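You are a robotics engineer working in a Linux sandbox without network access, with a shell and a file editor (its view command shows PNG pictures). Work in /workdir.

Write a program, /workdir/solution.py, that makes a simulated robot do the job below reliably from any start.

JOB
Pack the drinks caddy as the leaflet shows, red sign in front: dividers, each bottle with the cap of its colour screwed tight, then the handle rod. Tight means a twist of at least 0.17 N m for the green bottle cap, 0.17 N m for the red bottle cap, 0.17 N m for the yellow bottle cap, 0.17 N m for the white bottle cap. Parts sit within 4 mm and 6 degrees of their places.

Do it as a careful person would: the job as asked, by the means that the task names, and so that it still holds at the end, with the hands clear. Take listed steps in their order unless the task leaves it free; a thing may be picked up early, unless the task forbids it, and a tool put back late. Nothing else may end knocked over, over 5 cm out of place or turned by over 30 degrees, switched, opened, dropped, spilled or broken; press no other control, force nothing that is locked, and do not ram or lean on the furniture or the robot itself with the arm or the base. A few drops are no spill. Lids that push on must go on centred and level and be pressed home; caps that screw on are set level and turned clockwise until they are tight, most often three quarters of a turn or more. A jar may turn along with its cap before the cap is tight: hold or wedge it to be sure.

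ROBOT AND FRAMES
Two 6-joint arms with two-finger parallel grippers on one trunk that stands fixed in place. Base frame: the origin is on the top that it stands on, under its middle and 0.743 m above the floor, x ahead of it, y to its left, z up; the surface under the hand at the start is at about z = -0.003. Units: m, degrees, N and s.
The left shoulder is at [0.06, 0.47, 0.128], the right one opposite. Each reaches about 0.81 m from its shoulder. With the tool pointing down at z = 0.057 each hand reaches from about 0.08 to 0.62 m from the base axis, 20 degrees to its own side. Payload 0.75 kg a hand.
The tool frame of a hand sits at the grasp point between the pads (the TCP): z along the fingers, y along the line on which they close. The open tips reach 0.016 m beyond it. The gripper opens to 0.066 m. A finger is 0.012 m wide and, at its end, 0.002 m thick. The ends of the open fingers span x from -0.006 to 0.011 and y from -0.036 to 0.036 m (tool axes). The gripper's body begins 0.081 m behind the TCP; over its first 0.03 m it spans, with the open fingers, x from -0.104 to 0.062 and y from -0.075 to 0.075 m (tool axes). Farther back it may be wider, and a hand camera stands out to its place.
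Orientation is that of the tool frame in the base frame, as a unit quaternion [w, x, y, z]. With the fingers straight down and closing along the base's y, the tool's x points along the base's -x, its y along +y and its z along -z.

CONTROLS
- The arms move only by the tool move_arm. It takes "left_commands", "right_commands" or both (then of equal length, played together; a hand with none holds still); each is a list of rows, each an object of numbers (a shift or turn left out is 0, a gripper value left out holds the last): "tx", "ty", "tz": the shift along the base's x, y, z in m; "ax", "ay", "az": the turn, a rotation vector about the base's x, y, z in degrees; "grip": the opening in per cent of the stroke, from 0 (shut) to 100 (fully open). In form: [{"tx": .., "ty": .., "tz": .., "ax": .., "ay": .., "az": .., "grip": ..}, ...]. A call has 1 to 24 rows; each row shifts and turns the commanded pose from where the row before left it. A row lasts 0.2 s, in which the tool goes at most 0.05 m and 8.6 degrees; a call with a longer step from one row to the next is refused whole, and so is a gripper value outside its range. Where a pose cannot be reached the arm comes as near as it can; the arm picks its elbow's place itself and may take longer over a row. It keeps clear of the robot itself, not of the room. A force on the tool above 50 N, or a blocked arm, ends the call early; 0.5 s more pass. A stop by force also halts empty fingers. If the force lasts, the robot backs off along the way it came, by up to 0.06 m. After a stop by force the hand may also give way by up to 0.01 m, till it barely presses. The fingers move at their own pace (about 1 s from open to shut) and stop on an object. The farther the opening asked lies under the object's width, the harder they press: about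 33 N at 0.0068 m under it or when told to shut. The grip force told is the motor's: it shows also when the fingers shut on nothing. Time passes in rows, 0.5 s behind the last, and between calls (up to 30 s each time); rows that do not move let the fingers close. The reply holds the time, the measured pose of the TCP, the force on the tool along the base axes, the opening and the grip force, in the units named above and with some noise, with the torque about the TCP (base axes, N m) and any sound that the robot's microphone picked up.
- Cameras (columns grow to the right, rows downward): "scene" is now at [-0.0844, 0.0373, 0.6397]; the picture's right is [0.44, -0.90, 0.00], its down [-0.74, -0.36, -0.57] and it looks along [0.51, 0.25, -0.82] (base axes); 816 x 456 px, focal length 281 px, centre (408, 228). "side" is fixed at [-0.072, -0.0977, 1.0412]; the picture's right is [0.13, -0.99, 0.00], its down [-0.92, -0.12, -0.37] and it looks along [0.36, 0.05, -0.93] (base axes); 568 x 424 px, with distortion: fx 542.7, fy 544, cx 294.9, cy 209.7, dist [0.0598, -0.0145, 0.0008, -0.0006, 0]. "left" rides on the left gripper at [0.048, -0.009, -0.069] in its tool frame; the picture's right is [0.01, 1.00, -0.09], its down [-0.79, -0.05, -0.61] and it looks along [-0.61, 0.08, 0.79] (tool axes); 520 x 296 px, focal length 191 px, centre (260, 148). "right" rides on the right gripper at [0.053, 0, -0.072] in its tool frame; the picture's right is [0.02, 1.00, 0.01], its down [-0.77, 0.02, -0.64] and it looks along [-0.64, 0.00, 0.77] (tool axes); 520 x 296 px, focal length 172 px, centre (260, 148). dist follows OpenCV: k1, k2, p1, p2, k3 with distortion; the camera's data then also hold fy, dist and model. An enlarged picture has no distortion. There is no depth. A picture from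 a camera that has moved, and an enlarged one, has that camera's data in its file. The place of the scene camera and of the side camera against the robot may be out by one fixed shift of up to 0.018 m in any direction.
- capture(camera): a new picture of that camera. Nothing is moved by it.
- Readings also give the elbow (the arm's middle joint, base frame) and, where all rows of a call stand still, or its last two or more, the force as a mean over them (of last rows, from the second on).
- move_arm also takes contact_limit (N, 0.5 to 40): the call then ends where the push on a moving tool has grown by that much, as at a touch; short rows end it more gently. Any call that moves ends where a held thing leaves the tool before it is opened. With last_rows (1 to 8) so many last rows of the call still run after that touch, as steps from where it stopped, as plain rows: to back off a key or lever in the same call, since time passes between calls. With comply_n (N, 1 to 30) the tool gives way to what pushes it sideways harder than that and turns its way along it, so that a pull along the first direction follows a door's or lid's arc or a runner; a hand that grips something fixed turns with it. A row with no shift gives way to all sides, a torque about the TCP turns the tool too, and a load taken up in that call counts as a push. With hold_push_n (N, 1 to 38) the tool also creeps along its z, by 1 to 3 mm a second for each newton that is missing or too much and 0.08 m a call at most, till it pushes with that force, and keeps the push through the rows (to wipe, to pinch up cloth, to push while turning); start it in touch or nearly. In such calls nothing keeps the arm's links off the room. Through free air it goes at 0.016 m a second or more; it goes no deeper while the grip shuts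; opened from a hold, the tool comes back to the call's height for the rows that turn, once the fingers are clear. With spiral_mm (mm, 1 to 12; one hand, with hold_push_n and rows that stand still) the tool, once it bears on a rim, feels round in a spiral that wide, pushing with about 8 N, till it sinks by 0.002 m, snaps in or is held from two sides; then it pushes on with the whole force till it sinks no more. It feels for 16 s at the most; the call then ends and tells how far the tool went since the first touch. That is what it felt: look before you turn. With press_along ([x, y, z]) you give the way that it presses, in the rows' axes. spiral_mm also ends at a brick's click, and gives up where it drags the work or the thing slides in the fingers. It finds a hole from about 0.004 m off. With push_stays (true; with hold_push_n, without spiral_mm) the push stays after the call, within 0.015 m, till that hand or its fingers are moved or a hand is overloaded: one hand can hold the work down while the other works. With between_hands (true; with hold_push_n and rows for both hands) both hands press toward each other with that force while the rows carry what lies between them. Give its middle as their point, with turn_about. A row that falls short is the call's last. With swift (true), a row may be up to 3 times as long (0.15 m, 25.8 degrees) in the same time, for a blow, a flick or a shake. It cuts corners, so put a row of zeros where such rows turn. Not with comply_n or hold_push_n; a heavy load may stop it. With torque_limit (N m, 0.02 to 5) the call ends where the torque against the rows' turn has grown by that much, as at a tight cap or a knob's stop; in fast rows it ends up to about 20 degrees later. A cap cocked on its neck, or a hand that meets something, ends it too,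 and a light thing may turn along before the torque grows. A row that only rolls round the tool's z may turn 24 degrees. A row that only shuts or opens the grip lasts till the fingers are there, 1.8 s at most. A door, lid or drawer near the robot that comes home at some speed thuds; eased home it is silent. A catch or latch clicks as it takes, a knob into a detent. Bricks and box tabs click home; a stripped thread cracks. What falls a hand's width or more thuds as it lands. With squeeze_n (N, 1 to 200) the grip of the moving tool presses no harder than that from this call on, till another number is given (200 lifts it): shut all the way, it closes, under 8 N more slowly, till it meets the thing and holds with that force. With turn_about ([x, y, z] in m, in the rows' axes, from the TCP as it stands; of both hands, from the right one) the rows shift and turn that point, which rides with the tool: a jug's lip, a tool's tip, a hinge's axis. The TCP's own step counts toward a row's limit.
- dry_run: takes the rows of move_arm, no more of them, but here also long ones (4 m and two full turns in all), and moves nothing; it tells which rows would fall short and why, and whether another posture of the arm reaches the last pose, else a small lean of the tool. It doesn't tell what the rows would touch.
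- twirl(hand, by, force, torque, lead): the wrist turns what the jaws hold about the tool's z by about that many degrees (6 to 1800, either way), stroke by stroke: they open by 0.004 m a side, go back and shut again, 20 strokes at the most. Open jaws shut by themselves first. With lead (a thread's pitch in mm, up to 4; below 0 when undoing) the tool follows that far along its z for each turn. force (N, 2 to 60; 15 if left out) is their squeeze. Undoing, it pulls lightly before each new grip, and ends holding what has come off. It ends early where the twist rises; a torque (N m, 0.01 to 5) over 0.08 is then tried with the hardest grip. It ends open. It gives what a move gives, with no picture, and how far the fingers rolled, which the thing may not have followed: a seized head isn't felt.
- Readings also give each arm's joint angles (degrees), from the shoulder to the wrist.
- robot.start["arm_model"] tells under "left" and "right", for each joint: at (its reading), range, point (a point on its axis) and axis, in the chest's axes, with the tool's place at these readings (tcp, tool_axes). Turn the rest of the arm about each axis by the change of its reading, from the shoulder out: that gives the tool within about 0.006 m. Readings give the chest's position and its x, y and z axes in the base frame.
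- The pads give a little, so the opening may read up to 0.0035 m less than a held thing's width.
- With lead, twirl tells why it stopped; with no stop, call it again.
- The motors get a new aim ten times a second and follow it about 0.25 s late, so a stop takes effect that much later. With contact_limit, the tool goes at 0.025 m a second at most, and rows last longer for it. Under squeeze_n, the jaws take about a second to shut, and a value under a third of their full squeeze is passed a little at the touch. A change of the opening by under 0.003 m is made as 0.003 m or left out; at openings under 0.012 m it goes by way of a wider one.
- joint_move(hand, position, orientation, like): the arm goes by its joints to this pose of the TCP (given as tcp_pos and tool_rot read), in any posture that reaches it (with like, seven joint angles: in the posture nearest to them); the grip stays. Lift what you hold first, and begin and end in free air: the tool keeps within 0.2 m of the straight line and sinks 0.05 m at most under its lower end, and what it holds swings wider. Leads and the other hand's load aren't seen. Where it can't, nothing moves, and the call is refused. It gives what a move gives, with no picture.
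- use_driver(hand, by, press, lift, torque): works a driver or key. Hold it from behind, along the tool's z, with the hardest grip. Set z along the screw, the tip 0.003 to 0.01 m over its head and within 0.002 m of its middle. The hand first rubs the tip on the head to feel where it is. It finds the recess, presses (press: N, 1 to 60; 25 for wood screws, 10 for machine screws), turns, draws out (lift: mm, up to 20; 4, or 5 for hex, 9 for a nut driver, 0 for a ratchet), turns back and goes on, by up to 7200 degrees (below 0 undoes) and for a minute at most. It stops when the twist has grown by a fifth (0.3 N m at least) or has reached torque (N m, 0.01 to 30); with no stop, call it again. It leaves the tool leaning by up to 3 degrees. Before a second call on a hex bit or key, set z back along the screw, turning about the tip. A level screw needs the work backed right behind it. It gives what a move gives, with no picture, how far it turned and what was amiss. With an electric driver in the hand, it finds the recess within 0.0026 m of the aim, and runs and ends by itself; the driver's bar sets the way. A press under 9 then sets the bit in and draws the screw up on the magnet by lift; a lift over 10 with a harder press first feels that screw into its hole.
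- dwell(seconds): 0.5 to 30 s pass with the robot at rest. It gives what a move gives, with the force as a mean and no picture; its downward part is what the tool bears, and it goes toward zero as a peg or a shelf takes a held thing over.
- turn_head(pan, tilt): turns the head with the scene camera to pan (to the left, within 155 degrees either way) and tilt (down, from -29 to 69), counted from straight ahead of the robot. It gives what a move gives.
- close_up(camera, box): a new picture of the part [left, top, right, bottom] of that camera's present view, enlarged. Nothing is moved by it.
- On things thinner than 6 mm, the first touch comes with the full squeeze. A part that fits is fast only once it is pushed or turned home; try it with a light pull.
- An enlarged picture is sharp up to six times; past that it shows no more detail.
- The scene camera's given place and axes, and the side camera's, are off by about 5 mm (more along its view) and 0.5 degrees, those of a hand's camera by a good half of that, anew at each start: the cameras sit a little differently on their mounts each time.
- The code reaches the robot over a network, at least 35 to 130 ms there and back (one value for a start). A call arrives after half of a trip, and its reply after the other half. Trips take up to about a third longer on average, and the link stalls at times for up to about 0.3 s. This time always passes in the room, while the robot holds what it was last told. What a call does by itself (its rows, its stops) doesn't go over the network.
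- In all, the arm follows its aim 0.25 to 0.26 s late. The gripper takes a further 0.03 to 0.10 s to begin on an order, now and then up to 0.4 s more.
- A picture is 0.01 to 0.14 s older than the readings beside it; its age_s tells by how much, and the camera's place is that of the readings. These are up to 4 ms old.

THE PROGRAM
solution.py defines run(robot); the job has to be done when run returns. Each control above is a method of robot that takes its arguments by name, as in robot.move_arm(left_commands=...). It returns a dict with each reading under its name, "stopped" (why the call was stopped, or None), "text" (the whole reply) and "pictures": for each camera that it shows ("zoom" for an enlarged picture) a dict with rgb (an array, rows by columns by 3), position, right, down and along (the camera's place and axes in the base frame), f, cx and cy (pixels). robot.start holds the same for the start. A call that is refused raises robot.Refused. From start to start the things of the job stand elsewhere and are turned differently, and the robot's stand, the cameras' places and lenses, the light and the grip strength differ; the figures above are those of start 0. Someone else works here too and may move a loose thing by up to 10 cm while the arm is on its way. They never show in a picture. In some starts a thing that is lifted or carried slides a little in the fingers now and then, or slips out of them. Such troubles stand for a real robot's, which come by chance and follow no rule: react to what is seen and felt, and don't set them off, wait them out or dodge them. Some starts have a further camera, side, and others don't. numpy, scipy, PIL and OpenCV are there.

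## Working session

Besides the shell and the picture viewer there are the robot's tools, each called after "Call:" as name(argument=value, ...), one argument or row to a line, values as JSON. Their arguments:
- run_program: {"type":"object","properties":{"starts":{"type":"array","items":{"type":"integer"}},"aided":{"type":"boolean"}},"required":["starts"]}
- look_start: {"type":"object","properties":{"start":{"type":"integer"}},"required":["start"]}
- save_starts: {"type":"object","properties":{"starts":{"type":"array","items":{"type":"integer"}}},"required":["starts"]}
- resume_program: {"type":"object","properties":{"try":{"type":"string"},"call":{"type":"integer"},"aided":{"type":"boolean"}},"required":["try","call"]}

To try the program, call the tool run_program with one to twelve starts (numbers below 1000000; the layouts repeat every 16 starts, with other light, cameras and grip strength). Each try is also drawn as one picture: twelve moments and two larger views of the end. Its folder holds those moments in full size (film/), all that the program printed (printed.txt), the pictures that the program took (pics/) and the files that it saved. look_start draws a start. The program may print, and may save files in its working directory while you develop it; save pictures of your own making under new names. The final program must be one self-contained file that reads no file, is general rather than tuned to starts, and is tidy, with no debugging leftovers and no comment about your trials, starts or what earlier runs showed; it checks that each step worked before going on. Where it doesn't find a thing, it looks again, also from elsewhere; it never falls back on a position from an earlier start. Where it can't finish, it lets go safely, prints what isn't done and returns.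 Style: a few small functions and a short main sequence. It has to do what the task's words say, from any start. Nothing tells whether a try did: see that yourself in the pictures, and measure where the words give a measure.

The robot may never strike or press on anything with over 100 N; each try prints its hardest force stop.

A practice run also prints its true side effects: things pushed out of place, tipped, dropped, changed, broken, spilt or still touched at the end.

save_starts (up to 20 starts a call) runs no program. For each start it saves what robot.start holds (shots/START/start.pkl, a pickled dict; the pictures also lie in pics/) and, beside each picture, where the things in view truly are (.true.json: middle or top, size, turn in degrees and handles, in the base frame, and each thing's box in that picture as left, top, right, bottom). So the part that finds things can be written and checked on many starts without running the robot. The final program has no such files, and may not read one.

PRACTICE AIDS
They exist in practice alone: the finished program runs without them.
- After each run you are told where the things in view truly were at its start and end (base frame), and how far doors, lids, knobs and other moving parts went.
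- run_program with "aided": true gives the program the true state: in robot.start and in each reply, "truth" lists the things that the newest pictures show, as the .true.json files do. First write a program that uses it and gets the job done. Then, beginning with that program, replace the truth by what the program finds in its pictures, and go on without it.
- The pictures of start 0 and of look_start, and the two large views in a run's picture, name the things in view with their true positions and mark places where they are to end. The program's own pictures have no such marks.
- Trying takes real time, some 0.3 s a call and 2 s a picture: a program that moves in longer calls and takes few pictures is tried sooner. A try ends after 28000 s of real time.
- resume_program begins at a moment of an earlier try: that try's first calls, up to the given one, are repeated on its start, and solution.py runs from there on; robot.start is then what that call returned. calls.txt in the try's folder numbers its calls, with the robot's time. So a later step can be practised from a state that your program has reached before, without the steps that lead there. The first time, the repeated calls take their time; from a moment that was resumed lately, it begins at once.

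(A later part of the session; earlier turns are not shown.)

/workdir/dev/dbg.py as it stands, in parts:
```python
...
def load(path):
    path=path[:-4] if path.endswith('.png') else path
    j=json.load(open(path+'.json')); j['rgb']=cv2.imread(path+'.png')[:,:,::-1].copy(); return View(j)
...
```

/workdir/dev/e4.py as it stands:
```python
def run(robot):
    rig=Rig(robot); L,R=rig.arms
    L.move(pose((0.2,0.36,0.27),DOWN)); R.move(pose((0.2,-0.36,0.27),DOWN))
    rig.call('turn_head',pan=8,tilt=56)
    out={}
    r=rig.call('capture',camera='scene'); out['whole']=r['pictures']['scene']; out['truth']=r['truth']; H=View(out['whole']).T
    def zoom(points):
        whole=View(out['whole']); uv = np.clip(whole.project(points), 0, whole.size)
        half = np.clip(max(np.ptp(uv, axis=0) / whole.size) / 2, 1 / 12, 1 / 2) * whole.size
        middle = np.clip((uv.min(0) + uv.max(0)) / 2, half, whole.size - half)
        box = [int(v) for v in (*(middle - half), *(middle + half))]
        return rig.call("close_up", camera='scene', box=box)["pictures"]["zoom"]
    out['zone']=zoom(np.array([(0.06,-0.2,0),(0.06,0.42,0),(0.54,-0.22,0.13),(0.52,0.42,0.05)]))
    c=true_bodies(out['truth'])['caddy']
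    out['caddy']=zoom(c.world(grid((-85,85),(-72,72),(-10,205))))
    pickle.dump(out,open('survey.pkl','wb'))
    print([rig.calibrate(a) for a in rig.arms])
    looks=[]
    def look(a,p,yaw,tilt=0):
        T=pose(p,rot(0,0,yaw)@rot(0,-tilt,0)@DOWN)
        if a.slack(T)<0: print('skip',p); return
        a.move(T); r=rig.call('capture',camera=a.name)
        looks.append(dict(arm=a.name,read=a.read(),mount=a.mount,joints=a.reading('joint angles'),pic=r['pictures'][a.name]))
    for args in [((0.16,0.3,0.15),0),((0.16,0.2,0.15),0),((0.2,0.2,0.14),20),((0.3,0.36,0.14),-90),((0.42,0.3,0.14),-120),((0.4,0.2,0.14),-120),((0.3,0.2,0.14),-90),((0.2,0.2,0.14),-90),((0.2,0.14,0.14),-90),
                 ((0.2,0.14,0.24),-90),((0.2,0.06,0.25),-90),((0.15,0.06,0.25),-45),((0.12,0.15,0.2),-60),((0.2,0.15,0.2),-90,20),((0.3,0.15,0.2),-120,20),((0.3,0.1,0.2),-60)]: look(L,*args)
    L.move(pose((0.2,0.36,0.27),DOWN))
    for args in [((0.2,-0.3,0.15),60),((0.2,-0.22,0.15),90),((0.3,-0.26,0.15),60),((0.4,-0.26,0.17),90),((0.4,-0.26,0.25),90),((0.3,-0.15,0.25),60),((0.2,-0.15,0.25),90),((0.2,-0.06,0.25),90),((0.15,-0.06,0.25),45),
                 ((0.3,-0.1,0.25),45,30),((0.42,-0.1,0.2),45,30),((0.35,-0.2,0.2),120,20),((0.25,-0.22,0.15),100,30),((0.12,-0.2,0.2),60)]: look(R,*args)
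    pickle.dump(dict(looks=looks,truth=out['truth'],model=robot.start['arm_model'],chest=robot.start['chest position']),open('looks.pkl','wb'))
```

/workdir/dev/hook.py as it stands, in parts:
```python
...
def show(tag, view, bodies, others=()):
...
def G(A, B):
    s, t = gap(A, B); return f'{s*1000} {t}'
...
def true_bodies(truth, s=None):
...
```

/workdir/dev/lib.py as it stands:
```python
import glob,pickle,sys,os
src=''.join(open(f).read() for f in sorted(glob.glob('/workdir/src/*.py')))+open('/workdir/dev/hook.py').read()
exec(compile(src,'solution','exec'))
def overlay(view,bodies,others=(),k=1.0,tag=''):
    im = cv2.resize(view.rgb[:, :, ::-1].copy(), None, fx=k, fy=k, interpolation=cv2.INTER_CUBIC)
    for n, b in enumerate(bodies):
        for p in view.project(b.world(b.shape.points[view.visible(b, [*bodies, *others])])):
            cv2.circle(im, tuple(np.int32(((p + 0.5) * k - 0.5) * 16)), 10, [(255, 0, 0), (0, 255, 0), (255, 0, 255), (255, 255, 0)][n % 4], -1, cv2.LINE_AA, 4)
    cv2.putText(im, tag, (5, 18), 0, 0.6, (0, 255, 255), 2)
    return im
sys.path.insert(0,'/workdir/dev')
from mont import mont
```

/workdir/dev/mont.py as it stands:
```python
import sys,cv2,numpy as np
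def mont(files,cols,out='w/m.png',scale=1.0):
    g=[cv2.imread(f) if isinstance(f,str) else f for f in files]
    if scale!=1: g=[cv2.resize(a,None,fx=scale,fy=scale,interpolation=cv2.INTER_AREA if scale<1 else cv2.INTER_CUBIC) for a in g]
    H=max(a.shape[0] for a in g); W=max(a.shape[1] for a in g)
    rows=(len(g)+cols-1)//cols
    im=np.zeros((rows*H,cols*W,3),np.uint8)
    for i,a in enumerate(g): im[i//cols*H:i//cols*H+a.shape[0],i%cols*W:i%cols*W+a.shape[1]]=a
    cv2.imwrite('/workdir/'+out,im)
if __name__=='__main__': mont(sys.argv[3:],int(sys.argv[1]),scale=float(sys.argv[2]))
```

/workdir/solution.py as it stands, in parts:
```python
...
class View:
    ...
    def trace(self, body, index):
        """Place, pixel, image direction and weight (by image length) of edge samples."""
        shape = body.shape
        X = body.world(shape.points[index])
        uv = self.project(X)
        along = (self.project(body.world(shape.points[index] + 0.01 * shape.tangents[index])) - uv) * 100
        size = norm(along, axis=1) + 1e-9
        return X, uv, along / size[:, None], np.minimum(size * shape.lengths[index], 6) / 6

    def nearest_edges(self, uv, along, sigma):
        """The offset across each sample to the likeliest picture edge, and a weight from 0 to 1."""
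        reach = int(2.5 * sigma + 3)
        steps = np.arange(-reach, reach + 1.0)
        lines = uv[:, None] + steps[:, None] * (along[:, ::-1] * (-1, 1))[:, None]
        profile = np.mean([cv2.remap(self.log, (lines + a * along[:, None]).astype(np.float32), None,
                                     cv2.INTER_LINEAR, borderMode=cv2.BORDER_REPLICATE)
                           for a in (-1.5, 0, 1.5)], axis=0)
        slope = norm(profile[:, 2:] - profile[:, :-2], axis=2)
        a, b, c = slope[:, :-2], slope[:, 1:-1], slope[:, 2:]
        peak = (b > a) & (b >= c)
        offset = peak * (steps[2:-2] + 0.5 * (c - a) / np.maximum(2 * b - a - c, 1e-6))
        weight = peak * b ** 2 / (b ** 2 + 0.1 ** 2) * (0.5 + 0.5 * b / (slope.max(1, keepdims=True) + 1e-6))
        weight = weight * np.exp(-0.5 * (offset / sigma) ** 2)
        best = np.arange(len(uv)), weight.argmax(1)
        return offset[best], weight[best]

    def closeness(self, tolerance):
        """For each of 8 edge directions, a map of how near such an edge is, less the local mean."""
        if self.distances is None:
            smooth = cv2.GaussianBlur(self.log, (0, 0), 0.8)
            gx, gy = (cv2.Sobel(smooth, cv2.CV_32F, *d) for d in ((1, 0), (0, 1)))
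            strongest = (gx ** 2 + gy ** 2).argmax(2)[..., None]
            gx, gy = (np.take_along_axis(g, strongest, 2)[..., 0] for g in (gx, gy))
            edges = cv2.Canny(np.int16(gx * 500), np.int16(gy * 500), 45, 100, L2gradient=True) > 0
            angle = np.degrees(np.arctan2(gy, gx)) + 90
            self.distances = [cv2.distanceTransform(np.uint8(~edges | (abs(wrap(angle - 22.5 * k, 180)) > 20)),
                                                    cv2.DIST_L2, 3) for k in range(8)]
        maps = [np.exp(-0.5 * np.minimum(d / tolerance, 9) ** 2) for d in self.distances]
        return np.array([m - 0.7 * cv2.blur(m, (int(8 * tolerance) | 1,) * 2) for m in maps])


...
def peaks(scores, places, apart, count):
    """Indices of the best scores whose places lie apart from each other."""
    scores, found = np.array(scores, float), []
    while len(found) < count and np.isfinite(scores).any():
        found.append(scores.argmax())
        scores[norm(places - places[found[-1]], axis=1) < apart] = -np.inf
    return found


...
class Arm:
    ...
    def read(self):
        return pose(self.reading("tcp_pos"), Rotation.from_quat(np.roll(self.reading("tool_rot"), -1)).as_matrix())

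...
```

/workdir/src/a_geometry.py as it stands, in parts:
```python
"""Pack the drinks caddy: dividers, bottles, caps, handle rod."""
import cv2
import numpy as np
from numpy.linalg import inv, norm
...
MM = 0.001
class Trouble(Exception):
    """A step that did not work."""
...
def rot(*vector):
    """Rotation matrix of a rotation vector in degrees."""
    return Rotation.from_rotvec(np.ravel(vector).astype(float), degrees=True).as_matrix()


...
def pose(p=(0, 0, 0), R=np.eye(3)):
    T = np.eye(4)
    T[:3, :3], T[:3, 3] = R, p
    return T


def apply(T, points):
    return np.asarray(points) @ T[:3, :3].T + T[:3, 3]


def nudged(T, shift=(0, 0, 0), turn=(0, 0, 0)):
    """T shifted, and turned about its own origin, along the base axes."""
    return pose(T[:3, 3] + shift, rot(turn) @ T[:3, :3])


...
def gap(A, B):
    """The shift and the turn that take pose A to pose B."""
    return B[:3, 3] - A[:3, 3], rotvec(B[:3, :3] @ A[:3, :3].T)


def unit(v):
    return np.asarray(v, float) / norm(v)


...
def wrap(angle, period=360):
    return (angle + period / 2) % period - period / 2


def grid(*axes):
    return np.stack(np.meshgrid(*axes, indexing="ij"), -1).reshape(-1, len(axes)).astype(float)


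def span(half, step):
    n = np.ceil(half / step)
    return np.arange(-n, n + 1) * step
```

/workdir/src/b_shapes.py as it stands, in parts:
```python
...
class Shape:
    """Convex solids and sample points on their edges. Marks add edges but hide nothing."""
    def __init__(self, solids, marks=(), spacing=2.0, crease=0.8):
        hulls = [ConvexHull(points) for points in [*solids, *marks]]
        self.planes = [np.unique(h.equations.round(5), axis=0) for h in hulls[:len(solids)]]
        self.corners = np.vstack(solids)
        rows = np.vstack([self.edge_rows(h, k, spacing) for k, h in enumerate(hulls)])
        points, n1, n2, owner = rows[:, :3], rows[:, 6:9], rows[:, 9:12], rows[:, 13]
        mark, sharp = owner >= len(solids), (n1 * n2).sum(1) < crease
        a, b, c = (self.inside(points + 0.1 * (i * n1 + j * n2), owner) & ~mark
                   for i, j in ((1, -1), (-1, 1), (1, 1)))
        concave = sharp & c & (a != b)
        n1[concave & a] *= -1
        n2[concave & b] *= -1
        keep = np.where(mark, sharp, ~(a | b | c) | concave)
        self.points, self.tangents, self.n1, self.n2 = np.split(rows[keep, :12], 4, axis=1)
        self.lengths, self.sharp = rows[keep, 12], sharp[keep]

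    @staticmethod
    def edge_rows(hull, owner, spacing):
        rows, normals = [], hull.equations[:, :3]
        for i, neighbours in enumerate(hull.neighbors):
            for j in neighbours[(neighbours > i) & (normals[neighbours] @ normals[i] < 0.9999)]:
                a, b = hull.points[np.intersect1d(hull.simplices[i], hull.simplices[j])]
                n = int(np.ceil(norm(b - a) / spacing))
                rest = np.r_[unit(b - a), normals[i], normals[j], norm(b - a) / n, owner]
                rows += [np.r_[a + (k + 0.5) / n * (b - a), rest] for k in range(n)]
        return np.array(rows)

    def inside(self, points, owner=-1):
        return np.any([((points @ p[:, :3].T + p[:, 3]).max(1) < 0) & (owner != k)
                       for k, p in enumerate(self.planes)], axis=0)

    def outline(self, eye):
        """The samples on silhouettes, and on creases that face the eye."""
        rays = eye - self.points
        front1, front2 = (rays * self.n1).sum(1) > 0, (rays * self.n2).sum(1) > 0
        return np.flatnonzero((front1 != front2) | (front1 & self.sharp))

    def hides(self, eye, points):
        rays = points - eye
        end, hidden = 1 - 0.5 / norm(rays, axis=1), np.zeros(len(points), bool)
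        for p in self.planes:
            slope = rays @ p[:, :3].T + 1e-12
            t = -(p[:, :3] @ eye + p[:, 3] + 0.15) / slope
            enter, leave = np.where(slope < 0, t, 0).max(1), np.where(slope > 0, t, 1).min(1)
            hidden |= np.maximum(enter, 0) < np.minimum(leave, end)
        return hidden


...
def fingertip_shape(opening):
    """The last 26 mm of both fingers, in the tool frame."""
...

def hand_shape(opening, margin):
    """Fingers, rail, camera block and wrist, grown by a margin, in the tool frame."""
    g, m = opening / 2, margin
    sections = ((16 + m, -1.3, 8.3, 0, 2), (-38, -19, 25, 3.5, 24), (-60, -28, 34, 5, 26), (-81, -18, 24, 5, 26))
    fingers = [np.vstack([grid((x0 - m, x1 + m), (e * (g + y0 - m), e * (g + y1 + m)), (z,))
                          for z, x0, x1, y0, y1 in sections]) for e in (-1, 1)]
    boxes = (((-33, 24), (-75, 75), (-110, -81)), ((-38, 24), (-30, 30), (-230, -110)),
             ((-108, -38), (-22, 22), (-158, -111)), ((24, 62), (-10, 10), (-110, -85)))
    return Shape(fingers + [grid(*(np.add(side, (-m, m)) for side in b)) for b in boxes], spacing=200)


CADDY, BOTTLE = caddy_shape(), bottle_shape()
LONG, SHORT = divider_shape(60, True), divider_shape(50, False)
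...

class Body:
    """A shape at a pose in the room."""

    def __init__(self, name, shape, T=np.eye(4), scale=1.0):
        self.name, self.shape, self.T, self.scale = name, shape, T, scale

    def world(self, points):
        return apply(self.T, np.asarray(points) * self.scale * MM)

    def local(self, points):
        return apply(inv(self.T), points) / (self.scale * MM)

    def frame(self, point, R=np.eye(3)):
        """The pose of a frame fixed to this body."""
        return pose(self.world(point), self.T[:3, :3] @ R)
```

```bash
cd /workdir && python3 - <<'E'
import re
s=open('src/a_geometry.py').read()
s=s.replace('import cv2\n','from functools import lru_cache\n\nimport cv2\n')
s=s.replace('''def unit(v):''','''def along(T, distance):
    """T moved along its own z."""
    return nudged(T, distance * T[:3, 2])


def unit(v):''')
s=s.replace('''def span(half, step):
    n = np.ceil(half / step)
    return np.arange(-n, n + 1) * step
''','''def span(half, step):
    n = np.ceil(half / step)
    return np.arange(-n, n + 1) * step


class Placed:
    """Something with a pose T. It may ride on a carrier, and then keeps its seat on that."""

    def __init__(self, seat, carrier=None):
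        self.seat, self.carrier = seat, carrier

    @property
    def T(self):
        return self.carrier.T @ self.seat if self.carrier else self.seat

    @T.setter
    def T(self, T):
        self.seat = inv(self.carrier.T) @ T if self.carrier else T

    def ride(self, carrier):
        self.carrier, self.T = carrier, self.T

    def rides(self, thing):
        return self is thing or bool(self.carrier and self.carrier.rides(thing))

    def axes(self):
        """The axes in which its uncertainty is told: its carrier's, or else the base's."""
        return self.carrier.T[:3, :3] if self.carrier else np.eye(3)
''')
open('src/a_geometry.py','w').write(s)

s=open('src/b_shapes.py').read()
s=s.replace('''        self.corners = np.vstack(solids)
''','''        self.corners = np.vstack(solids)
        self.skin = np.vstack([self.surface(h) for h in hulls[:len(solids)]])
''')
s=s.replace('''    def inside(self''','''    @staticmethod
    def surface(hull, spacing=6):
        weights = grid(*[np.linspace(0, 1, int(norm(np.ptp(hull.points, axis=0)) / spacing) + 2)] * 2)
        weights = weights[weights.sum(1) < 1.001]
        points = (np.c_[weights, 1 - weights.sum(1)] @ hull.points[hull.simplices]).reshape(-1, 3)
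        return np.vstack([hull.points, points[np.unique(points // spacing, axis=0, return_index=True)[1]]])

    def distance(self, points):
        """How near the nearest of the points comes; below 0 if one is inside."""
        near = points[((points > self.corners.min(0) - 30) & (points < self.corners.max(0) + 30)).all(1)]
        return min((p[:, :3] @ near.T + p[:, 3:]).max(0).min(initial=30) for p in self.planes)

    def inside(self''')
i=s.index('def hand_shape'); j=s.index('CADDY, BOTTLE =')
s=s[:i]+'''@lru_cache(None)
def hand_shape(opening):
    """Fingers, rail, wrist and camera bracket, in the tool frame."""
    g = opening / 2
    sections = ((16, -1.3, 8.3, 0, 2), (-38, -19, 25, 3.5, 24), (-60, -28, 34, 5, 26), (-81, -18, 24, 5, 26))
    fingers = [np.vstack([grid((x0, x1), (e * (g + y0), e * (g + y1)), (z,)) for z, x0, x1, y0, y1 in sections])
               for e in (-1, 1)]
    boxes = (((-33, 24), (-75, 75), (-110, -81)), ((-38, 24), (-30, 30), (-230, -110)),
             ((-108, -38), (-22, 22), (-158, -111)), ((24, 62), (-10, 10), (-110, -85)))
    return Shape(fingers + [grid(*b) for b in boxes], spacing=200)


'''+s[j:]
s=s.replace('''    def hides(self, eye, points):''','''    def hides(self, eye, points, margin=-0.15):''').replace("p[:, 3] + 0.15) / slope","p[:, 3] - margin) / slope")
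i=s.index('class Body')
s=s[:i]+'''class Body(Placed):
    """A shape in the room."""

    def __init__(self, name, shape, seat=np.eye(4), scale=1.0, carrier=None):
        super().__init__(seat, carrier)
        self.name, self.shape, self.scale = name, shape, scale

    def world(self, points):
        return apply(self.T, np.asarray(points) * self.scale * MM)

    def local(self, points):
        return apply(inv(self.T), points) / (self.scale * MM)

    def at(self, point, R=np.eye(3)):
        """The seat, on this body, of a frame at one of its points."""
        return pose(np.asarray(point) * self.scale * MM, R)

    def bounds(self, margin=0.0):
        corners = self.shape.corners
        return self.world(grid(*zip(corners.min(0) - margin, corners.max(0) + margin)))


'''
open('src/b_shapes.py','w').write(s)
E
cat > src/c_vision.py <<'E'
# ---------------------------------------------------------------- fitting shapes to pictures

def camera_pose(picture):
    U, _, Vt = np.linalg.svd(np.c_[picture["right"], picture["down"], picture["along"]])
    return pose(picture["position"], U @ Vt)


class View(Placed):
    """A picture at the pose of its camera, and the hands that block its sight."""

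    def __init__(self, picture, camera, hands=()):
        super().__init__(np.eye(4), camera)
        self.f, self.centre = picture["f"], np.array([picture["cx"], picture["cy"]]) - 0.5
        self.rgb = np.asarray(picture["rgb"], np.uint8)
        self.size = np.array(self.rgb.shape[1::-1])
        self.log = np.log(cv2.GaussianBlur(self.rgb.astype(np.float32), (0, 0), 0.7) + 25)
        self.hands, self.distances = hands, None

    def project(self, points):
        x = apply(inv(self.T), points)
        return self.centre + self.f * x[..., :2] / np.maximum(x[..., 2:], MM)

    def visible(self, X, bodies):
        """Indices of the points that are in the picture and not hidden."""
        eye, uv = self.T[:3, 3], self.project(X)
        index = np.flatnonzero(((X - eye) @ self.T[:3, 2] > 0.02) & (uv > 3).all(1) & (uv < self.size - 4).all(1))
        for other in [*self.hands, *bodies]:
            box = self.project(other.bounds(5))
            if len(index) and (box.min(0) < uv[index].max(0)).all() and (box.max(0) > uv[index].min(0)).all():
                margin = -0.15 if other in bodies else 1 if self.rides(other.carrier) else 5
                index = index[~other.shape.hides(other.local(eye), other.local(X[index]), margin)]
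        return index

    def edges(self, body, others=()):
        """Indices of the body's edge samples that can be seen."""
        index = body.shape.outline(body.local(self.T[:3, 3]))
        return index[self.visible(body.world(body.shape.points[index]), list(dict.fromkeys([body, *others])))]

    def trace(self, body, index):
        """Place, pixel, image direction and weight (by image length) of edge samples."""
        shape = body.shape
        X = body.world(shape.points[index])
        uv = self.project(X)
        way = (self.project(body.world(shape.points[index] + 0.01 * shape.tangents[index])) - uv) * 100
        size = norm(way, axis=1) + 1e-9
        return X, uv, way / size[:, None], np.minimum(size * shape.lengths[index], 6) / 6

    def nearest_edges(self, uv, way, sigma):
        """The offset across each sample to the likeliest picture edge, and a weight from 0 to 1."""
        steps = span(int(2.5 * sigma + 3), 1)
        lines = uv[:, None] + steps[:, None] * (way[:, ::-1] * (-1, 1))[:, None]
        profile = np.mean([cv2.remap(self.log, (lines + a * way[:, None]).astype(np.float32), None,
                                     cv2.INTER_LINEAR, borderMode=cv2.BORDER_REPLICATE)
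                           for a in (-1.5, 0, 1.5)], axis=0)
        slope = norm(profile[:, 2:] - profile[:, :-2], axis=2)
        a, b, c = slope[:, :-2], slope[:, 1:-1], slope[:, 2:]
        peak = (b > a) & (b >= c)
        offset = peak * (steps[2:-2] + 0.5 * (c - a) / np.maximum(2 * b - a - c, 1e-6))
        weight = peak * b ** 2 / (b ** 2 + 0.1 ** 2) * (0.5 + 0.5 * b / (slope.max(1, keepdims=True) + 1e-6))
        weight = weight * np.exp(-0.5 * (offset / sigma) ** 2)
        best = np.arange(len(uv)), weight.argmax(1)
        return offset[best], weight[best]

    def closeness(self, tolerance):
        """For each of 8 edge directions, a map of how near such an edge is, less the local mean."""
        if self.distances is None:
            smooth = cv2.GaussianBlur(self.log, (0, 0), 0.8)
            gx, gy = (cv2.Sobel(smooth, cv2.CV_32F, *d) for d in ((1, 0), (0, 1)))
            strongest = (gx ** 2 + gy ** 2).argmax(2)[..., None]
            gx, gy = (np.take_along_axis(g, strongest, 2)[..., 0] for g in (gx, gy))
            edges = cv2.Canny(np.int16(gx * 500), np.int16(gy * 500), 45, 100, L2gradient=True) > 0
            angle = np.degrees(np.arctan2(gy, gx)) + 90
            self.distances = [cv2.distanceTransform(np.uint8(~edges | (abs(wrap(angle - 22.5 * k, 180)) > 20)),
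                                                    cv2.DIST_L2, 3) for k in range(8)]
        maps = [np.exp(-0.5 * np.minimum(d / np.float32(tolerance), 9) ** 2) for d in self.distances]
        return np.array([m - 0.7 * cv2.blur(m, (int(8 * tolerance) | 1,) * 2) for m in maps])


def fit(views, bodies, free, others=(), sigmas=(3, 2, 1.3, 1), scale_sd=0.0):
    """Move the free things till the bodies' edges lie on those in the pictures.

    free maps each thing to six standard deviations (mm, degrees) of its present pose.
    Returns the share of each body's visible edges that the pictures show.
    """
    things = list(free)
    sd = np.r_[np.ravel([np.multiply(free[t], [MM] * 3 + [1] * 3) for t in things]), scale_sd]
    moved = np.zeros(len(sd))
    for sigma in sigmas:
        seen = [(v, b, v.edges(b, [*bodies, *others])) for v in views for b in bodies]
        for _ in range(2):
            A, y, tally = np.eye(len(sd)), -moved, {b: np.array([0, 3.0]) for b in bodies}
            for view, body, index in (s for s in seen if len(s[2])):
                X, uv, way, length = view.trace(body, index)
                offset, weight = view.nearest_edges(uv, way, sigma)
                tally[body] += weight @ length, length.sum()
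                across, T = way[:, ::-1] * (-1, 1), view.T
                g = np.c_[across * view.f, -((uv - view.centre) * across).sum(1)] @ T[:3, :3].T
                g /= ((X - T[:3, 3]) @ T[:3, 2])[:, None]
                J = np.zeros((len(X), len(sd)))
                J[:, -1] = (g * (X - body.T[:3, 3])).sum(1)
                for k, thing in enumerate(things):
                    if body.rides(thing) != view.rides(thing):
                        R = thing.axes() * (1 if body.rides(thing) else -1)
                        J[:, 6 * k:6 * k + 6] = np.c_[g @ R, np.radians(np.cross(X - thing.T[:3, 3], g)) @ R]
                J, weight = J * sd, weight * length / (2 * sigma ** 2)
                A, y = A + J.T @ (J * weight[:, None]), y + J.T @ (weight * offset)
            step = np.linalg.solve(A, y)
            moved += step
            for thing, change in zip(things, (sd * step)[:-1].reshape(-1, 2, 3)):
                thing.T = nudged(thing.T, *change @ thing.axes().T)
            for body in bodies:
                body.scale *= 1 + scale_sd * step[-1]
    return {b: found / total for b, (found, total) in tally.items()}


class Outline:
    """An even sample of the edges that a view shows of some bodies, to try many small motions on."""

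    def __init__(self, view, bodies, others=(), count=160):
        traces = [view.trace(b, view.edges(b, [*bodies, *others])) for b in bodies]
        X, _, way, length = (np.concatenate(column) for column in zip(*traces))
        pick = np.searchsorted(np.cumsum(length), np.linspace(0.001, 0.999, count * (len(X) > 8)) * length.sum())
        self.view, self.points = view, np.float32(np.c_[X[pick], np.ones(len(pick))].T)
        self.direction = np.round(np.degrees(np.arctan2(way[pick, 1], way[pick, 0])) / 22.5).astype(int) % 8

    def pixels(self, motions):
        x = np.float32((inv(self.view.T) @ motions)[:, :3]) @ self.points
        return np.float32(self.view.f) * x[:, :2] / np.maximum(x[:, 2:], MM) + np.float32(self.view.centre)[:, None]

    def scores(self, motions, maps):
        u, v = np.int32(self.pixels(motions) + 0.5).swapaxes(0, 1)
        inside = (u >= 0) & (u < self.view.size[0]) & (v >= 0) & (v < self.view.size[1])
        return (maps[self.direction, v * inside, u * inside] * inside).sum(1) / max(u.shape[1], 1)


def motions_of(thing, changes):
    """The motions (4 x 4) that shift a thing and turn it about its origin by rows of mm and degrees."""
    origin, axes = thing.T[:3, 3], thing.axes()
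    motions = np.tile(np.eye(4), (len(changes), 1, 1))
    motions[:, :3, :3] = Rotation.from_rotvec(changes[:, 3:] @ axes.T, degrees=True).as_matrix()
    motions[:, :3, 3] = origin - motions[:, :3, :3] @ origin + changes[:, :3] @ axes.T * MM
    return motions


def peaks(scores, places, apart, count):
    """Indices of the best scores whose places lie apart from each other."""
    scores, found = np.array(scores, float), []
    while len(found) < count and np.isfinite(scores).any():
        found.append(scores.argmax())
        scores[norm(places - places[found[-1]], axis=1) < apart] = -np.inf
    return found


def search(thing, sd, view, bodies, others=()):
    """Move one thing to where the picture agrees best, within a few standard deviations (mm, degrees)."""
    outline = Outline(view, [b for b in bodies if b.rides(thing) != view.rides(thing)], [*bodies, *others])
    if not outline.points.size:
        return
    random, sd = np.random.default_rng(0), np.asarray(sd, float)

    def motions(steps):
        return inv(motions_of(thing, steps * sd)) if view.rides(thing) else motions_of(thing, steps * sd)

    spread = norm(outline.pixels(motions(random.normal(size=(50, 6)))).std(0), axis=0).mean()
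    steps = np.zeros((1, 6))
    for width, count, keep in ((1.3, 5000, 8), (0.4, 500, 5), (0.15, 500, 1)):
        steps = (steps[:, None] + width * random.normal(size=(count, 6))).reshape(-1, 6)
        maps = view.closeness(np.clip(spread * width ** 0.6 / 7, 1.5, 12))
        scores = outline.scores(motions(steps), maps) - 0.002 * (steps ** 2).sum(1)
        places = outline.pixels(motions(steps))[:, :, ::20].reshape(len(steps), -1)
        steps = steps[peaks(scores, places, 0.8 * spread, keep)]
    thing.T = motions_of(thing, steps * sd)[0] @ thing.T


E
cat > src/d_arm.py <<'E'
# ---------------------------------------------------------------- the robot

DOWN = np.diag([-1.0, 1.0, -1.0])
STILL = (0, 0, 0)
STROKE = 66.0
UPPER_ARM, FOREARM, HAND = 0.306, 0.3, 0.2


class Arm(Placed):
    """One arm. Its pose is the true one: the reading plus the error that the cameras last showed."""

    def __init__(self, rig, name):
        self.rig, self.name, self.side, self.carrier = rig, name, 1 if name == "left" else -1, None
        self.shoulder = np.add(rig.state["arm_model"][name]["point"][1], rig.state["chest position"])
        self.error, self.load = np.zeros((2, 3)), None
        self.update()
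        self.camera = Placed(inv(self.read) @ camera_pose(rig.state["pictures"][name]), self)

    def update(self):
        position, quaternion, width = (self.rig.state[f"{self.name}_{k}"] for k in ("tcp_pos", "tool_rot", "grip_width"))
        self.read = pose(position, Rotation.from_quat(np.roll(quaternion, -1)).as_matrix())
        self.seat, self.opening = nudged(self.read, *self.error), width / MM

    @Placed.T.setter
    def T(self, T):
        self.seat, self.error = T, np.array(gap(self.read, T))

    def hand(self):
        return Body(self.name, hand_shape(round(self.opening)), carrier=self)

    def joints(self, T):
        """Stretch (0 to 1), then forearm roll, wrist pitch and wrist roll in degrees, for a tool pose."""
        T = nudged(T, *-self.error)
        wrist = T[:3, 3] - HAND * T[:3, 2] - self.shoulder
        reach = norm(wrist)
        across = unit([-wrist[1], wrist[0], 0])
        bend = np.arccos(np.clip((FOREARM ** 2 + reach ** 2 - UPPER_ARM ** 2) / (2 * FOREARM * reach), -1, 1))
        forearm, z = rot(np.degrees(bend) * across) @ unit(wrist), T[:3, 2]
        x = np.cross(unit(np.cross(forearm, z)), z)
        angles = (np.arctan2(z @ across, z @ np.cross(across, forearm)), np.arccos(forearm @ z),
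                  np.arctan2(np.cross(x, T[:3, 0]) @ z, x @ T[:3, 0]))
        return reach / (UPPER_ARM + FOREARM), *np.degrees(angles)

    def slack(self, T):
        """How far a pose is inside the arm's range: below 0 out of reach, 1 or more at ease."""
        stretch, twist, pitch, roll = self.joints(T)
        return min((0.985 - stretch) / 0.06, (stretch - 0.25) / 0.1, (100 - abs(twist)) / 40,
                   (120 - pitch) / 10, (pitch - 15) / 20, (165 - abs(roll)) / 20)

    def line(self, start, goal, step):
        """Poses along a straight line, with the wrist rolling within its range."""
        roll = self.joints(goal)[3] - self.joints(start)[3]
        shift, turn = gap(start, goal @ pose(R=rot(0, 0, -roll)))
        n = int(max(norm(shift) / step, (norm(turn) + abs(roll)) / 8)) + 1
        return [nudged(start, t * shift, t * turn) @ pose(R=rot(0, 0, t * roll)) for t in np.arange(n + 1) / n]

    def send(self, rows, **options):
        """Play rows of (shift, turn) or (shift, turn, opening in mm); returns why it stopped, or None."""
        rows = [dict(zip(("tx", "ty", "tz", "ax", "ay", "az", "grip"),
                         map(float, [*row[0], *row[1], *(min(100, 100 * g / STROKE) for g in row[2:])])))
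                for row in rows]
        for k in range(0, len(rows), 24):
            stopped = self.rig.call("move_arm", **{f"{self.name}_commands": rows[k:k + 24]}, **options)["stopped"]
            if stopped:
                return stopped
        return None

    def move(self, goal, step=0.03, **options):
        poses = [nudged(T, *-self.error) for T in self.line(self.T, goal, step)]
        stopped = self.send([gap(a, b) for a, b in zip(poses, poses[1:])], **options)
        if stopped:
            raise Trouble(f"the {self.name} arm was stopped: {stopped}")

    def settle(self, goal, within=1.0, point=STILL, tries=10):
        """Work the soft joints onto a goal, till a point of the tool frame is level with it within mm."""
        for k in range(tries):
            shift, turn = gap(self.T @ pose(point), goal @ pose(point))
            if norm(shift * (1, 1, 0.6)) < within * MM and norm(turn) < 0.8 * within:
                return
            self.move(nudged(self.T, *np.multiply(gap(self.T, goal), 1 if k < 2 else 0.7)), 0.01)

    def grip(self, opening, **options):
        self.send([(STILL, STILL, opening)], **options)


class Rig:
    """The robot: its last readings, its two arms and its cameras."""

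    def __init__(self, robot):
        self.robot, self.state = robot, dict(robot.start)
        self.left, self.right = self.arms = [Arm(self, name) for name in ("left", "right")]
        self.head = Placed(camera_pose(self.state["pictures"]["scene"]))

    def call(self, control, **arguments):
        reply = getattr(self.robot, control)(**arguments)
        self.state.update({key: value for key, value in reply.items() if key != "pictures"})
        for arm in self.arms:
            arm.update()
        return reply

    def aim_head(self, pan, tilt):
        self.call("turn_head", pan=pan, tilt=tilt)
        self.head.T = camera_pose(self.call("capture", camera="scene")["pictures"]["scene"])

    def view(self, points, arm=None):
        """A picture from an arm's camera or from the head, enlarged to the given points."""
        name, camera = (arm.name, arm.camera) if arm else ("scene", self.head)
        whole = View(self.state["pictures"][name], camera)
        uv = np.clip(whole.project(points), 0, whole.size)
        half = np.clip(max(np.ptp(uv, axis=0) / whole.size) / 2, 1 / 12, 1 / 2) * whole.size
        middle = np.clip((uv.min(0) + uv.max(0)) / 2, half, whole.size - half)
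        box = [int(v) for v in (*(middle - half), *(middle + half))]
        picture = self.call("close_up", camera=name, box=box)["pictures"]["zoom"]
        return View(picture, camera, [a.hand() for a in self.arms])

    def calibrate(self, arm):
        """Find where the hand camera truly sits, from the open fingertips in its picture."""
        tips = Body("fingertips", fingertip_shape(arm.opening), carrier=arm)
        view = self.view(tips.bounds(8), arm)
        view.hands, sd = [], [4, 4, 4, 0.05, 0.05, 0.05]
        search(arm.camera, sd, view, [tips])
        return fit([view], [tips], {arm.camera: sd})[tips]


E
rm src/e_rig.py
python3 - <<'E'
s=open('/workdir/dev/hook.py').read()
s=s.replace("view.visible(b, [*bodies, *others])","view.edges(b, [*bodies, *others])")
open('/workdir/dev/hook.py','w').write(s)
s=open('/workdir/dev/lib.py').read()
s=s.replace("view.visible(b, [*bodies, *others])","view.edges(b, [*bodies, *others])")
open('/workdir/dev/lib.py','w').write(s)
E
cat > dev/t7.py <<'E'
from lib import *
bad=0;n=0
for s in map(int,sys.argv[1:]):
    D=pickle.load(open(f'/workdir/runs/010_start{s}/looks.pkl','rb')); B=true_bodies(D['truth'])
    ref=pickle.load(open(f'/workdir/w/err{s}.pkl','rb'))[0]
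    t0=time.time()
    for l in D['looks']:
        r=[x for x in ref if np.allclose(x[1],l['read'])]
        if not r: continue
        arm=Placed(l['read']); cam=Placed(l['mount'],arm)
        v=View(l['pic'],cam,[Body('h',hand_shape(66),carrier=arm)]); bs=list(B.values())
        sd=[5]*3+[3,3,4]
        search(arm,sd,v,bs); a=gap(r[0][2],arm.T); sh=fit([v],bs,{arm:sd}); b=gap(r[0][2],arm.T); n+=1
        if norm(b[0])>0.002 or norm(b[1])>0.7: bad+=1; print(s,l['arm'],r[0][4:],l['read'][:3,3],G(r[0][2],arm.T),'|',G(l['read'],arm.T))
    print(s,time.time()-t0,bad,n)
E
cd dev; export OMP_NUM_THREADS=1 OPENBLAS_NUM_THREADS=1; (python3 t7.py 24 25 28 & python3 t7.py 29 30 31; wait)
```

```text
24 left (np.float64(0.49648594644428323), 8) [0.16 0.21 0.14] [ 0.95 -2.06  4.52] [-0.29  1.21  0.8 ] | [-5.47  3.42  2.4 ] [-0.94  3.63  9.05]
24 10.930531024932861 1 30
25 11.35322642326355 1 60
28 right (np.float64(0.5089485436341014), 8) [ 0.2  -0.3   0.15] [-1.57 -1.49 -0.47] [ 0.09 -0.23 -0.07] | [-5.28  4.92  1.16] [ 1.17 -1.58 -0.12]
28 right (np.float64(0.544381551907862), 8) [ 0.15 -0.06  0.24] [-2.39 -1.9   0.4 ] [ 0.39 -0.5   0.03] | [-5.19  6.82 -0.83] [ 1.89 -0.85  0.24]
28 11.036874294281006 3 90
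29 11.674606800079346 0 30
30 left (np.float64(0.4100456317038251), 8) [0.16 0.2  0.14] [ 5.05 -0.59 -0.13] [-0.01  0.91  0.61] | [12.28  2.53 -1.11] [ 3.12 -3.07 -3.43]
30 right (np.float64(0.6225662598429784), 11) [ 0.3  -0.1   0.25] [-2.34 -1.35 -1.74] [ 0.42 -0.97  0.2 ] | [-5.09  0.75  1.37] [ 3.18 -0.47  2.13]
30 right (np.float64(0.6348029325954523), 7) [ 0.42 -0.1   0.2 ] [-1.8  -0.58  1.7 ] [-0.11 -0.36 -0.15] | [-2.46  0.07  5.28] [ 3.03 -1.23  1.15]
30 11.119104146957397 3 60
31 11.52345609664917 3 90
```

```bash
cd /workdir/dev && cat > t8.py <<'E'
from lib import *
rows={}
for f in sorted(glob.glob('/workdir/runs/0*/survey.pkl')):
    D=pickle.load(open(f,'rb')); B=true_bodies(D['truth']); head=Placed(camera_pose(D['zone'])); T0=head.T
    v=View(D['zone'],head); bs=list(B.values()); sd=[7]*3+[0.7]*3
    search(head,sd,v,bs); sh=fit([v],bs,{head:sd,**{b:[0.7,0.7,0.5,0.1,0.1,0.7] for b in bs}})
    img=np.log(v.rgb+5.0); white=np.median(img.reshape(-1,3),axis=0)
    print(f[14:25],round(v.f),G(T0,head.T),np.exp(white).round(),np.array([sh[b] for b in bs]),round(bs[0].scale,3), round(B['caddy'].T[2,3]*1000))
    for n,b in B.items():
        X=b.world(b.shape.skin); u=np.int32(v.project(X[v.visible(X,bs)])+0.5); c=np.median(img[u[:,1],u[:,0]]-white,axis=0)
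        rows.setdefault(n,[]).append((c[0]-c[1],c[1]-c[2],c.mean()))
print(list(B))
for n,r in rows.items(): r=np.array(r); print(n,r.mean(0),r.min(0),r.max(0))
E
python3 t8.py
```

```text
009_start16 633 [ 9.19 -6.78 -7.33] [0.31 0.28 0.2 ] [140. 145. 140.] [0.66 0.74 0.62 0.83 0.71 0.66 0.73 0.72 0.67 0.76 0.76 0.71] 1.014 -3
009_start17 634 [  8.25  -3.55 -10.63] [ 0.09  0.31 -0.2 ] [128. 114.  92.] [0.76 0.76 0.65 0.86 0.7  0.72 0.78 0.72 0.68 0.71 0.67 0.66] 1.065 -5
009_start18 635 [-6.18  2.11 -0.99] [-0.04 -0.09 -0.05] [139. 138. 121.] [0.66 0.68 0.68 0.78 0.68 0.65 0.71 0.72 0.77 0.62 0.71 0.68] 1.009 -10
009_start19 635 [ 5.51 -0.46 -5.58] [-0.49 -0.36 -0.1 ] [137. 117. 107.] [0.64 0.63 0.65 0.84 0.62 0.67 0.69 0.7  0.69 0.64 0.59 0.56] 1.07 -3
009_start20 634 [ 1.35 -3.35 -5.78] [ 0.25  0.63 -0.31] [155. 152. 137.] [0.69 0.59 0.71 0.37 0.67 0.69 0.72 0.69 0.72 0.67 0.68 0.59] 0.932 -5
009_start21 634 [ -5.65  -6.49 -15.58] [-0.04 -0.2  -0.17] [164. 164. 136.] [0.65 0.68 0.67 0.84 0.67 0.62 0.72 0.7  0.72 0.61 0.69 0.62] 0.922 -8
009_start22 634 [-1.85  1.06 -4.14] [-0.53  0.16 -0.02] [124. 114. 101.] [0.73 0.76 0.58 0.84 0.67 0.68 0.7  0.72 0.66 0.69 0.73 0.61] 1.019 -6
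009_start23 635 [  9.04  -1.56 -13.05] [-0.09 -0.15  0.26] [131. 119. 115.] [0.76 0.66 0.61 0.85 0.7  0.72 0.78 0.73 0.77 0.69 0.77 0.69] 0.947 0
010_start24 633 [-1.94 -4.41 -7.  ] [ 0.47  0.12 -0.17] [119. 110. 107.] [0.7  0.7  0.67 0.83 0.68 0.68 0.74 0.71 0.7  0.66 0.69 0.71] 0.952 -1
010_start25 634 [-1.25 -3.25 -8.73] [ 0.08  0.04 -0.19] [131. 129. 112.] [0.71 0.68 0.69 0.8  0.67 0.67 0.73 0.7  0.71 0.68 0.71 0.68] 0.998 -9
010_start26 636 [-9.69  9.05 -9.53] [-0.04  0.13 -0.55] [136. 132. 121.] [0.78 0.68 0.77 0.86 0.73 0.64 0.74 0.73 0.71 0.67 0.67 0.68] 0.927 -5
010_start28 634 [-2.45  4.94 -4.82] [ 0.59  0.   -0.31] [125. 115.  96.] [0.68 0.59 0.71 0.83 0.71 0.66 0.73 0.69 0.7  0.72 0.67 0.65] 0.942 -2
010_start29 633 [  1.03  -6.99 -13.78] [-0.26  0.06  0.  ] [153. 132. 122.] [0.69 0.64 0.57 0.83 0.69 0.71 0.71 0.72 0.73 0.68 0.7  0.73] 0.958 -2
010_start30 635 [  6.5  -10.63  -9.28] [-0.02 -0.36  0.  ] [129. 128. 125.] [0.61 0.65 0.61 0.83 0.63 0.61 0.71 0.7  0.69 0.64 0.7  0.59] 1.019 -5
010_start31 635 [  4.12  10.35 -14.97] [-0.52 -0.06 -0.13] [175. 168. 140.] [0.72 0.65 0.73 0.85 0.67 0.66 0.71 0.71 0.66 0.7  0.7  0.63] 1.029 -9
['caddy', 'long divider', 'short divider', 'rod', 'green cap', 'red cap', 'yellow cap', 'white cap', 'green bottle', 'red bottle', 'yellow bottle', 'white bottle']
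caddy [ 0.15  0.25 -0.36] [ 0.1   0.14 -0.64] [ 0.21  0.35 -0.02]
long divider [ 0.15  0.25 -0.27] [ 0.07  0.18 -0.54] [0.22 0.3  0.09]
short divider [ 0.29  0.36 -0.57] [ 0.22  0.27 -1.05] [ 0.4   0.44 -0.19]
rod [ 0.12  0.31 -0.28] [ 0.06  0.22 -0.43] [ 0.19  0.38 -0.07]
green cap [-0.44  0.52 -0.78] [-0.59  0.43 -1.08] [-0.29  0.67 -0.5 ]
red cap [ 0.88  0.08 -0.87] [ 0.66 -0.11 -1.13] [ 1.11  0.26 -0.7 ]
yellow cap [ 0.16  1.04 -0.46] [ 0.09  0.78 -0.77] [ 0.23  1.6  -0.18]
white cap [-0.   -0.05  0.04] [-0.05 -0.11 -0.17] [ 0.03 -0.02  0.3 ]
green bottle [-0.04  0.31 -0.14] [-0.08  0.14 -0.38] [-0.01  0.48  0.01]
red bottle [ 0.39 -0.05 -0.19] [ 0.23 -0.09 -0.44] [ 0.58  0.01 -0.03]
yellow bottle [ 0.15  0.32 -0.1 ] [ 0.07  0.12 -0.36] [0.21 0.52 0.06]
white bottle [-0.   -0.03  0.15] [-0.04 -0.09 -0.05] [0.05 0.03 0.35]
```

```bash
cd /workdir/dev && cat > t9.py <<'E'
from lib import *
ims=[]
for f in sorted(glob.glob('/workdir/runs/0*/survey.pkl')):
    D=pickle.load(open(f,'rb')); v=View(D['whole'],Placed(camera_pose(D['whole']))); t={t['name']:t for t in D['truth']}['bottle tray']
    u=v.project(np.array(t['centre'])+(0.17,-0.12,0.06)); r=v.f*0.2
    ims.append(cv2.resize(cv2.getRectSubPix(v.rgb[:,:,::-1].copy(),(int(2*r),int(1.3*r)),tuple(u)),(320,208),interpolation=cv2.INTER_CUBIC))
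mont(ims,5)
E
python3 t9.py
```

```text
Traceback (most recent call last):
  File "/workdir/dev/t9.py", line 4, in <module>
    D=pickle.load(open(f,'rb')); v=View(D['whole'],Placed(camera_pose(D['whole']))); t={t['name']:t for t in D['truth']}['bottle tray']
                                                                                       ~~~~~~~~~~~~~~~~~~~~~~~~~~~~~~~~~^^^^^^^^^^^^^^^
KeyError: 'bottle tray'
```

View /workdir/w/m.png

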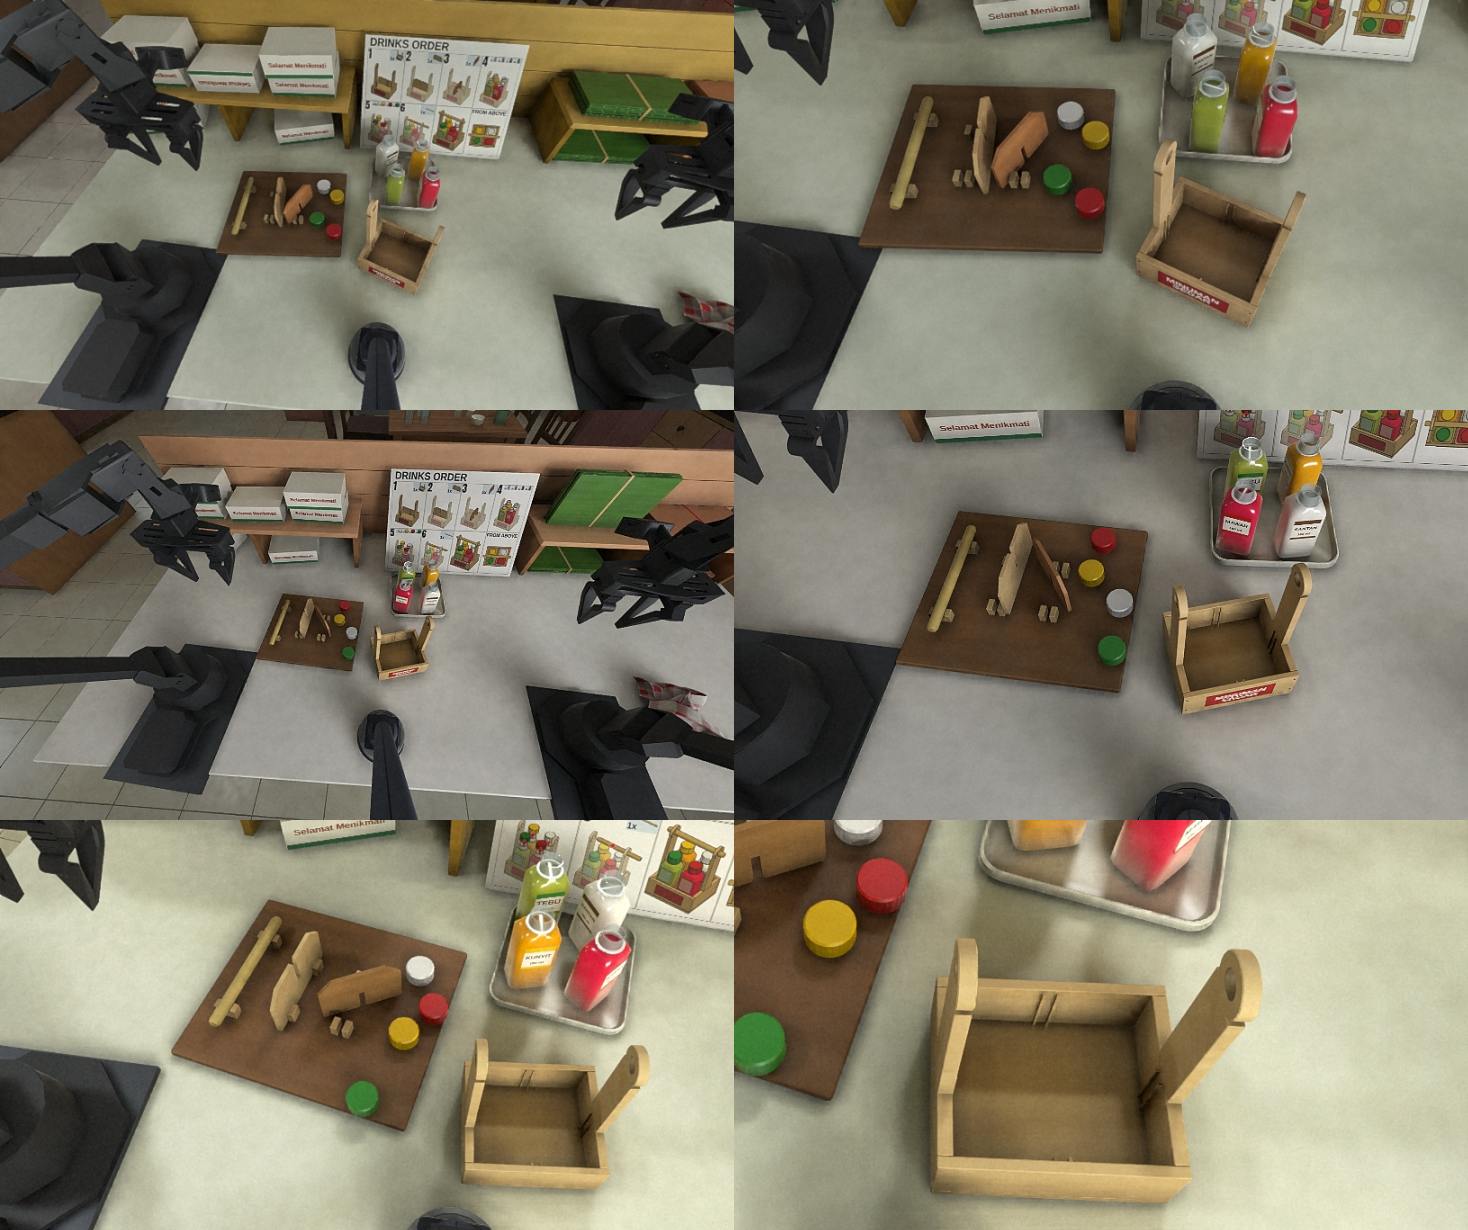

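```bash
cd /workdir/dev && sed -i "s/t={t\['name'\]:t for t in D\['truth'\]}\['bottle tray'\]/t={'centre':np.mean([t['centre'] for t in D['truth'] if t['name'].endswith(' bottle')],axis=0)*(1,1,0)}/" t9.py && python3 t9.py && echo ok
```

```text
ok
```

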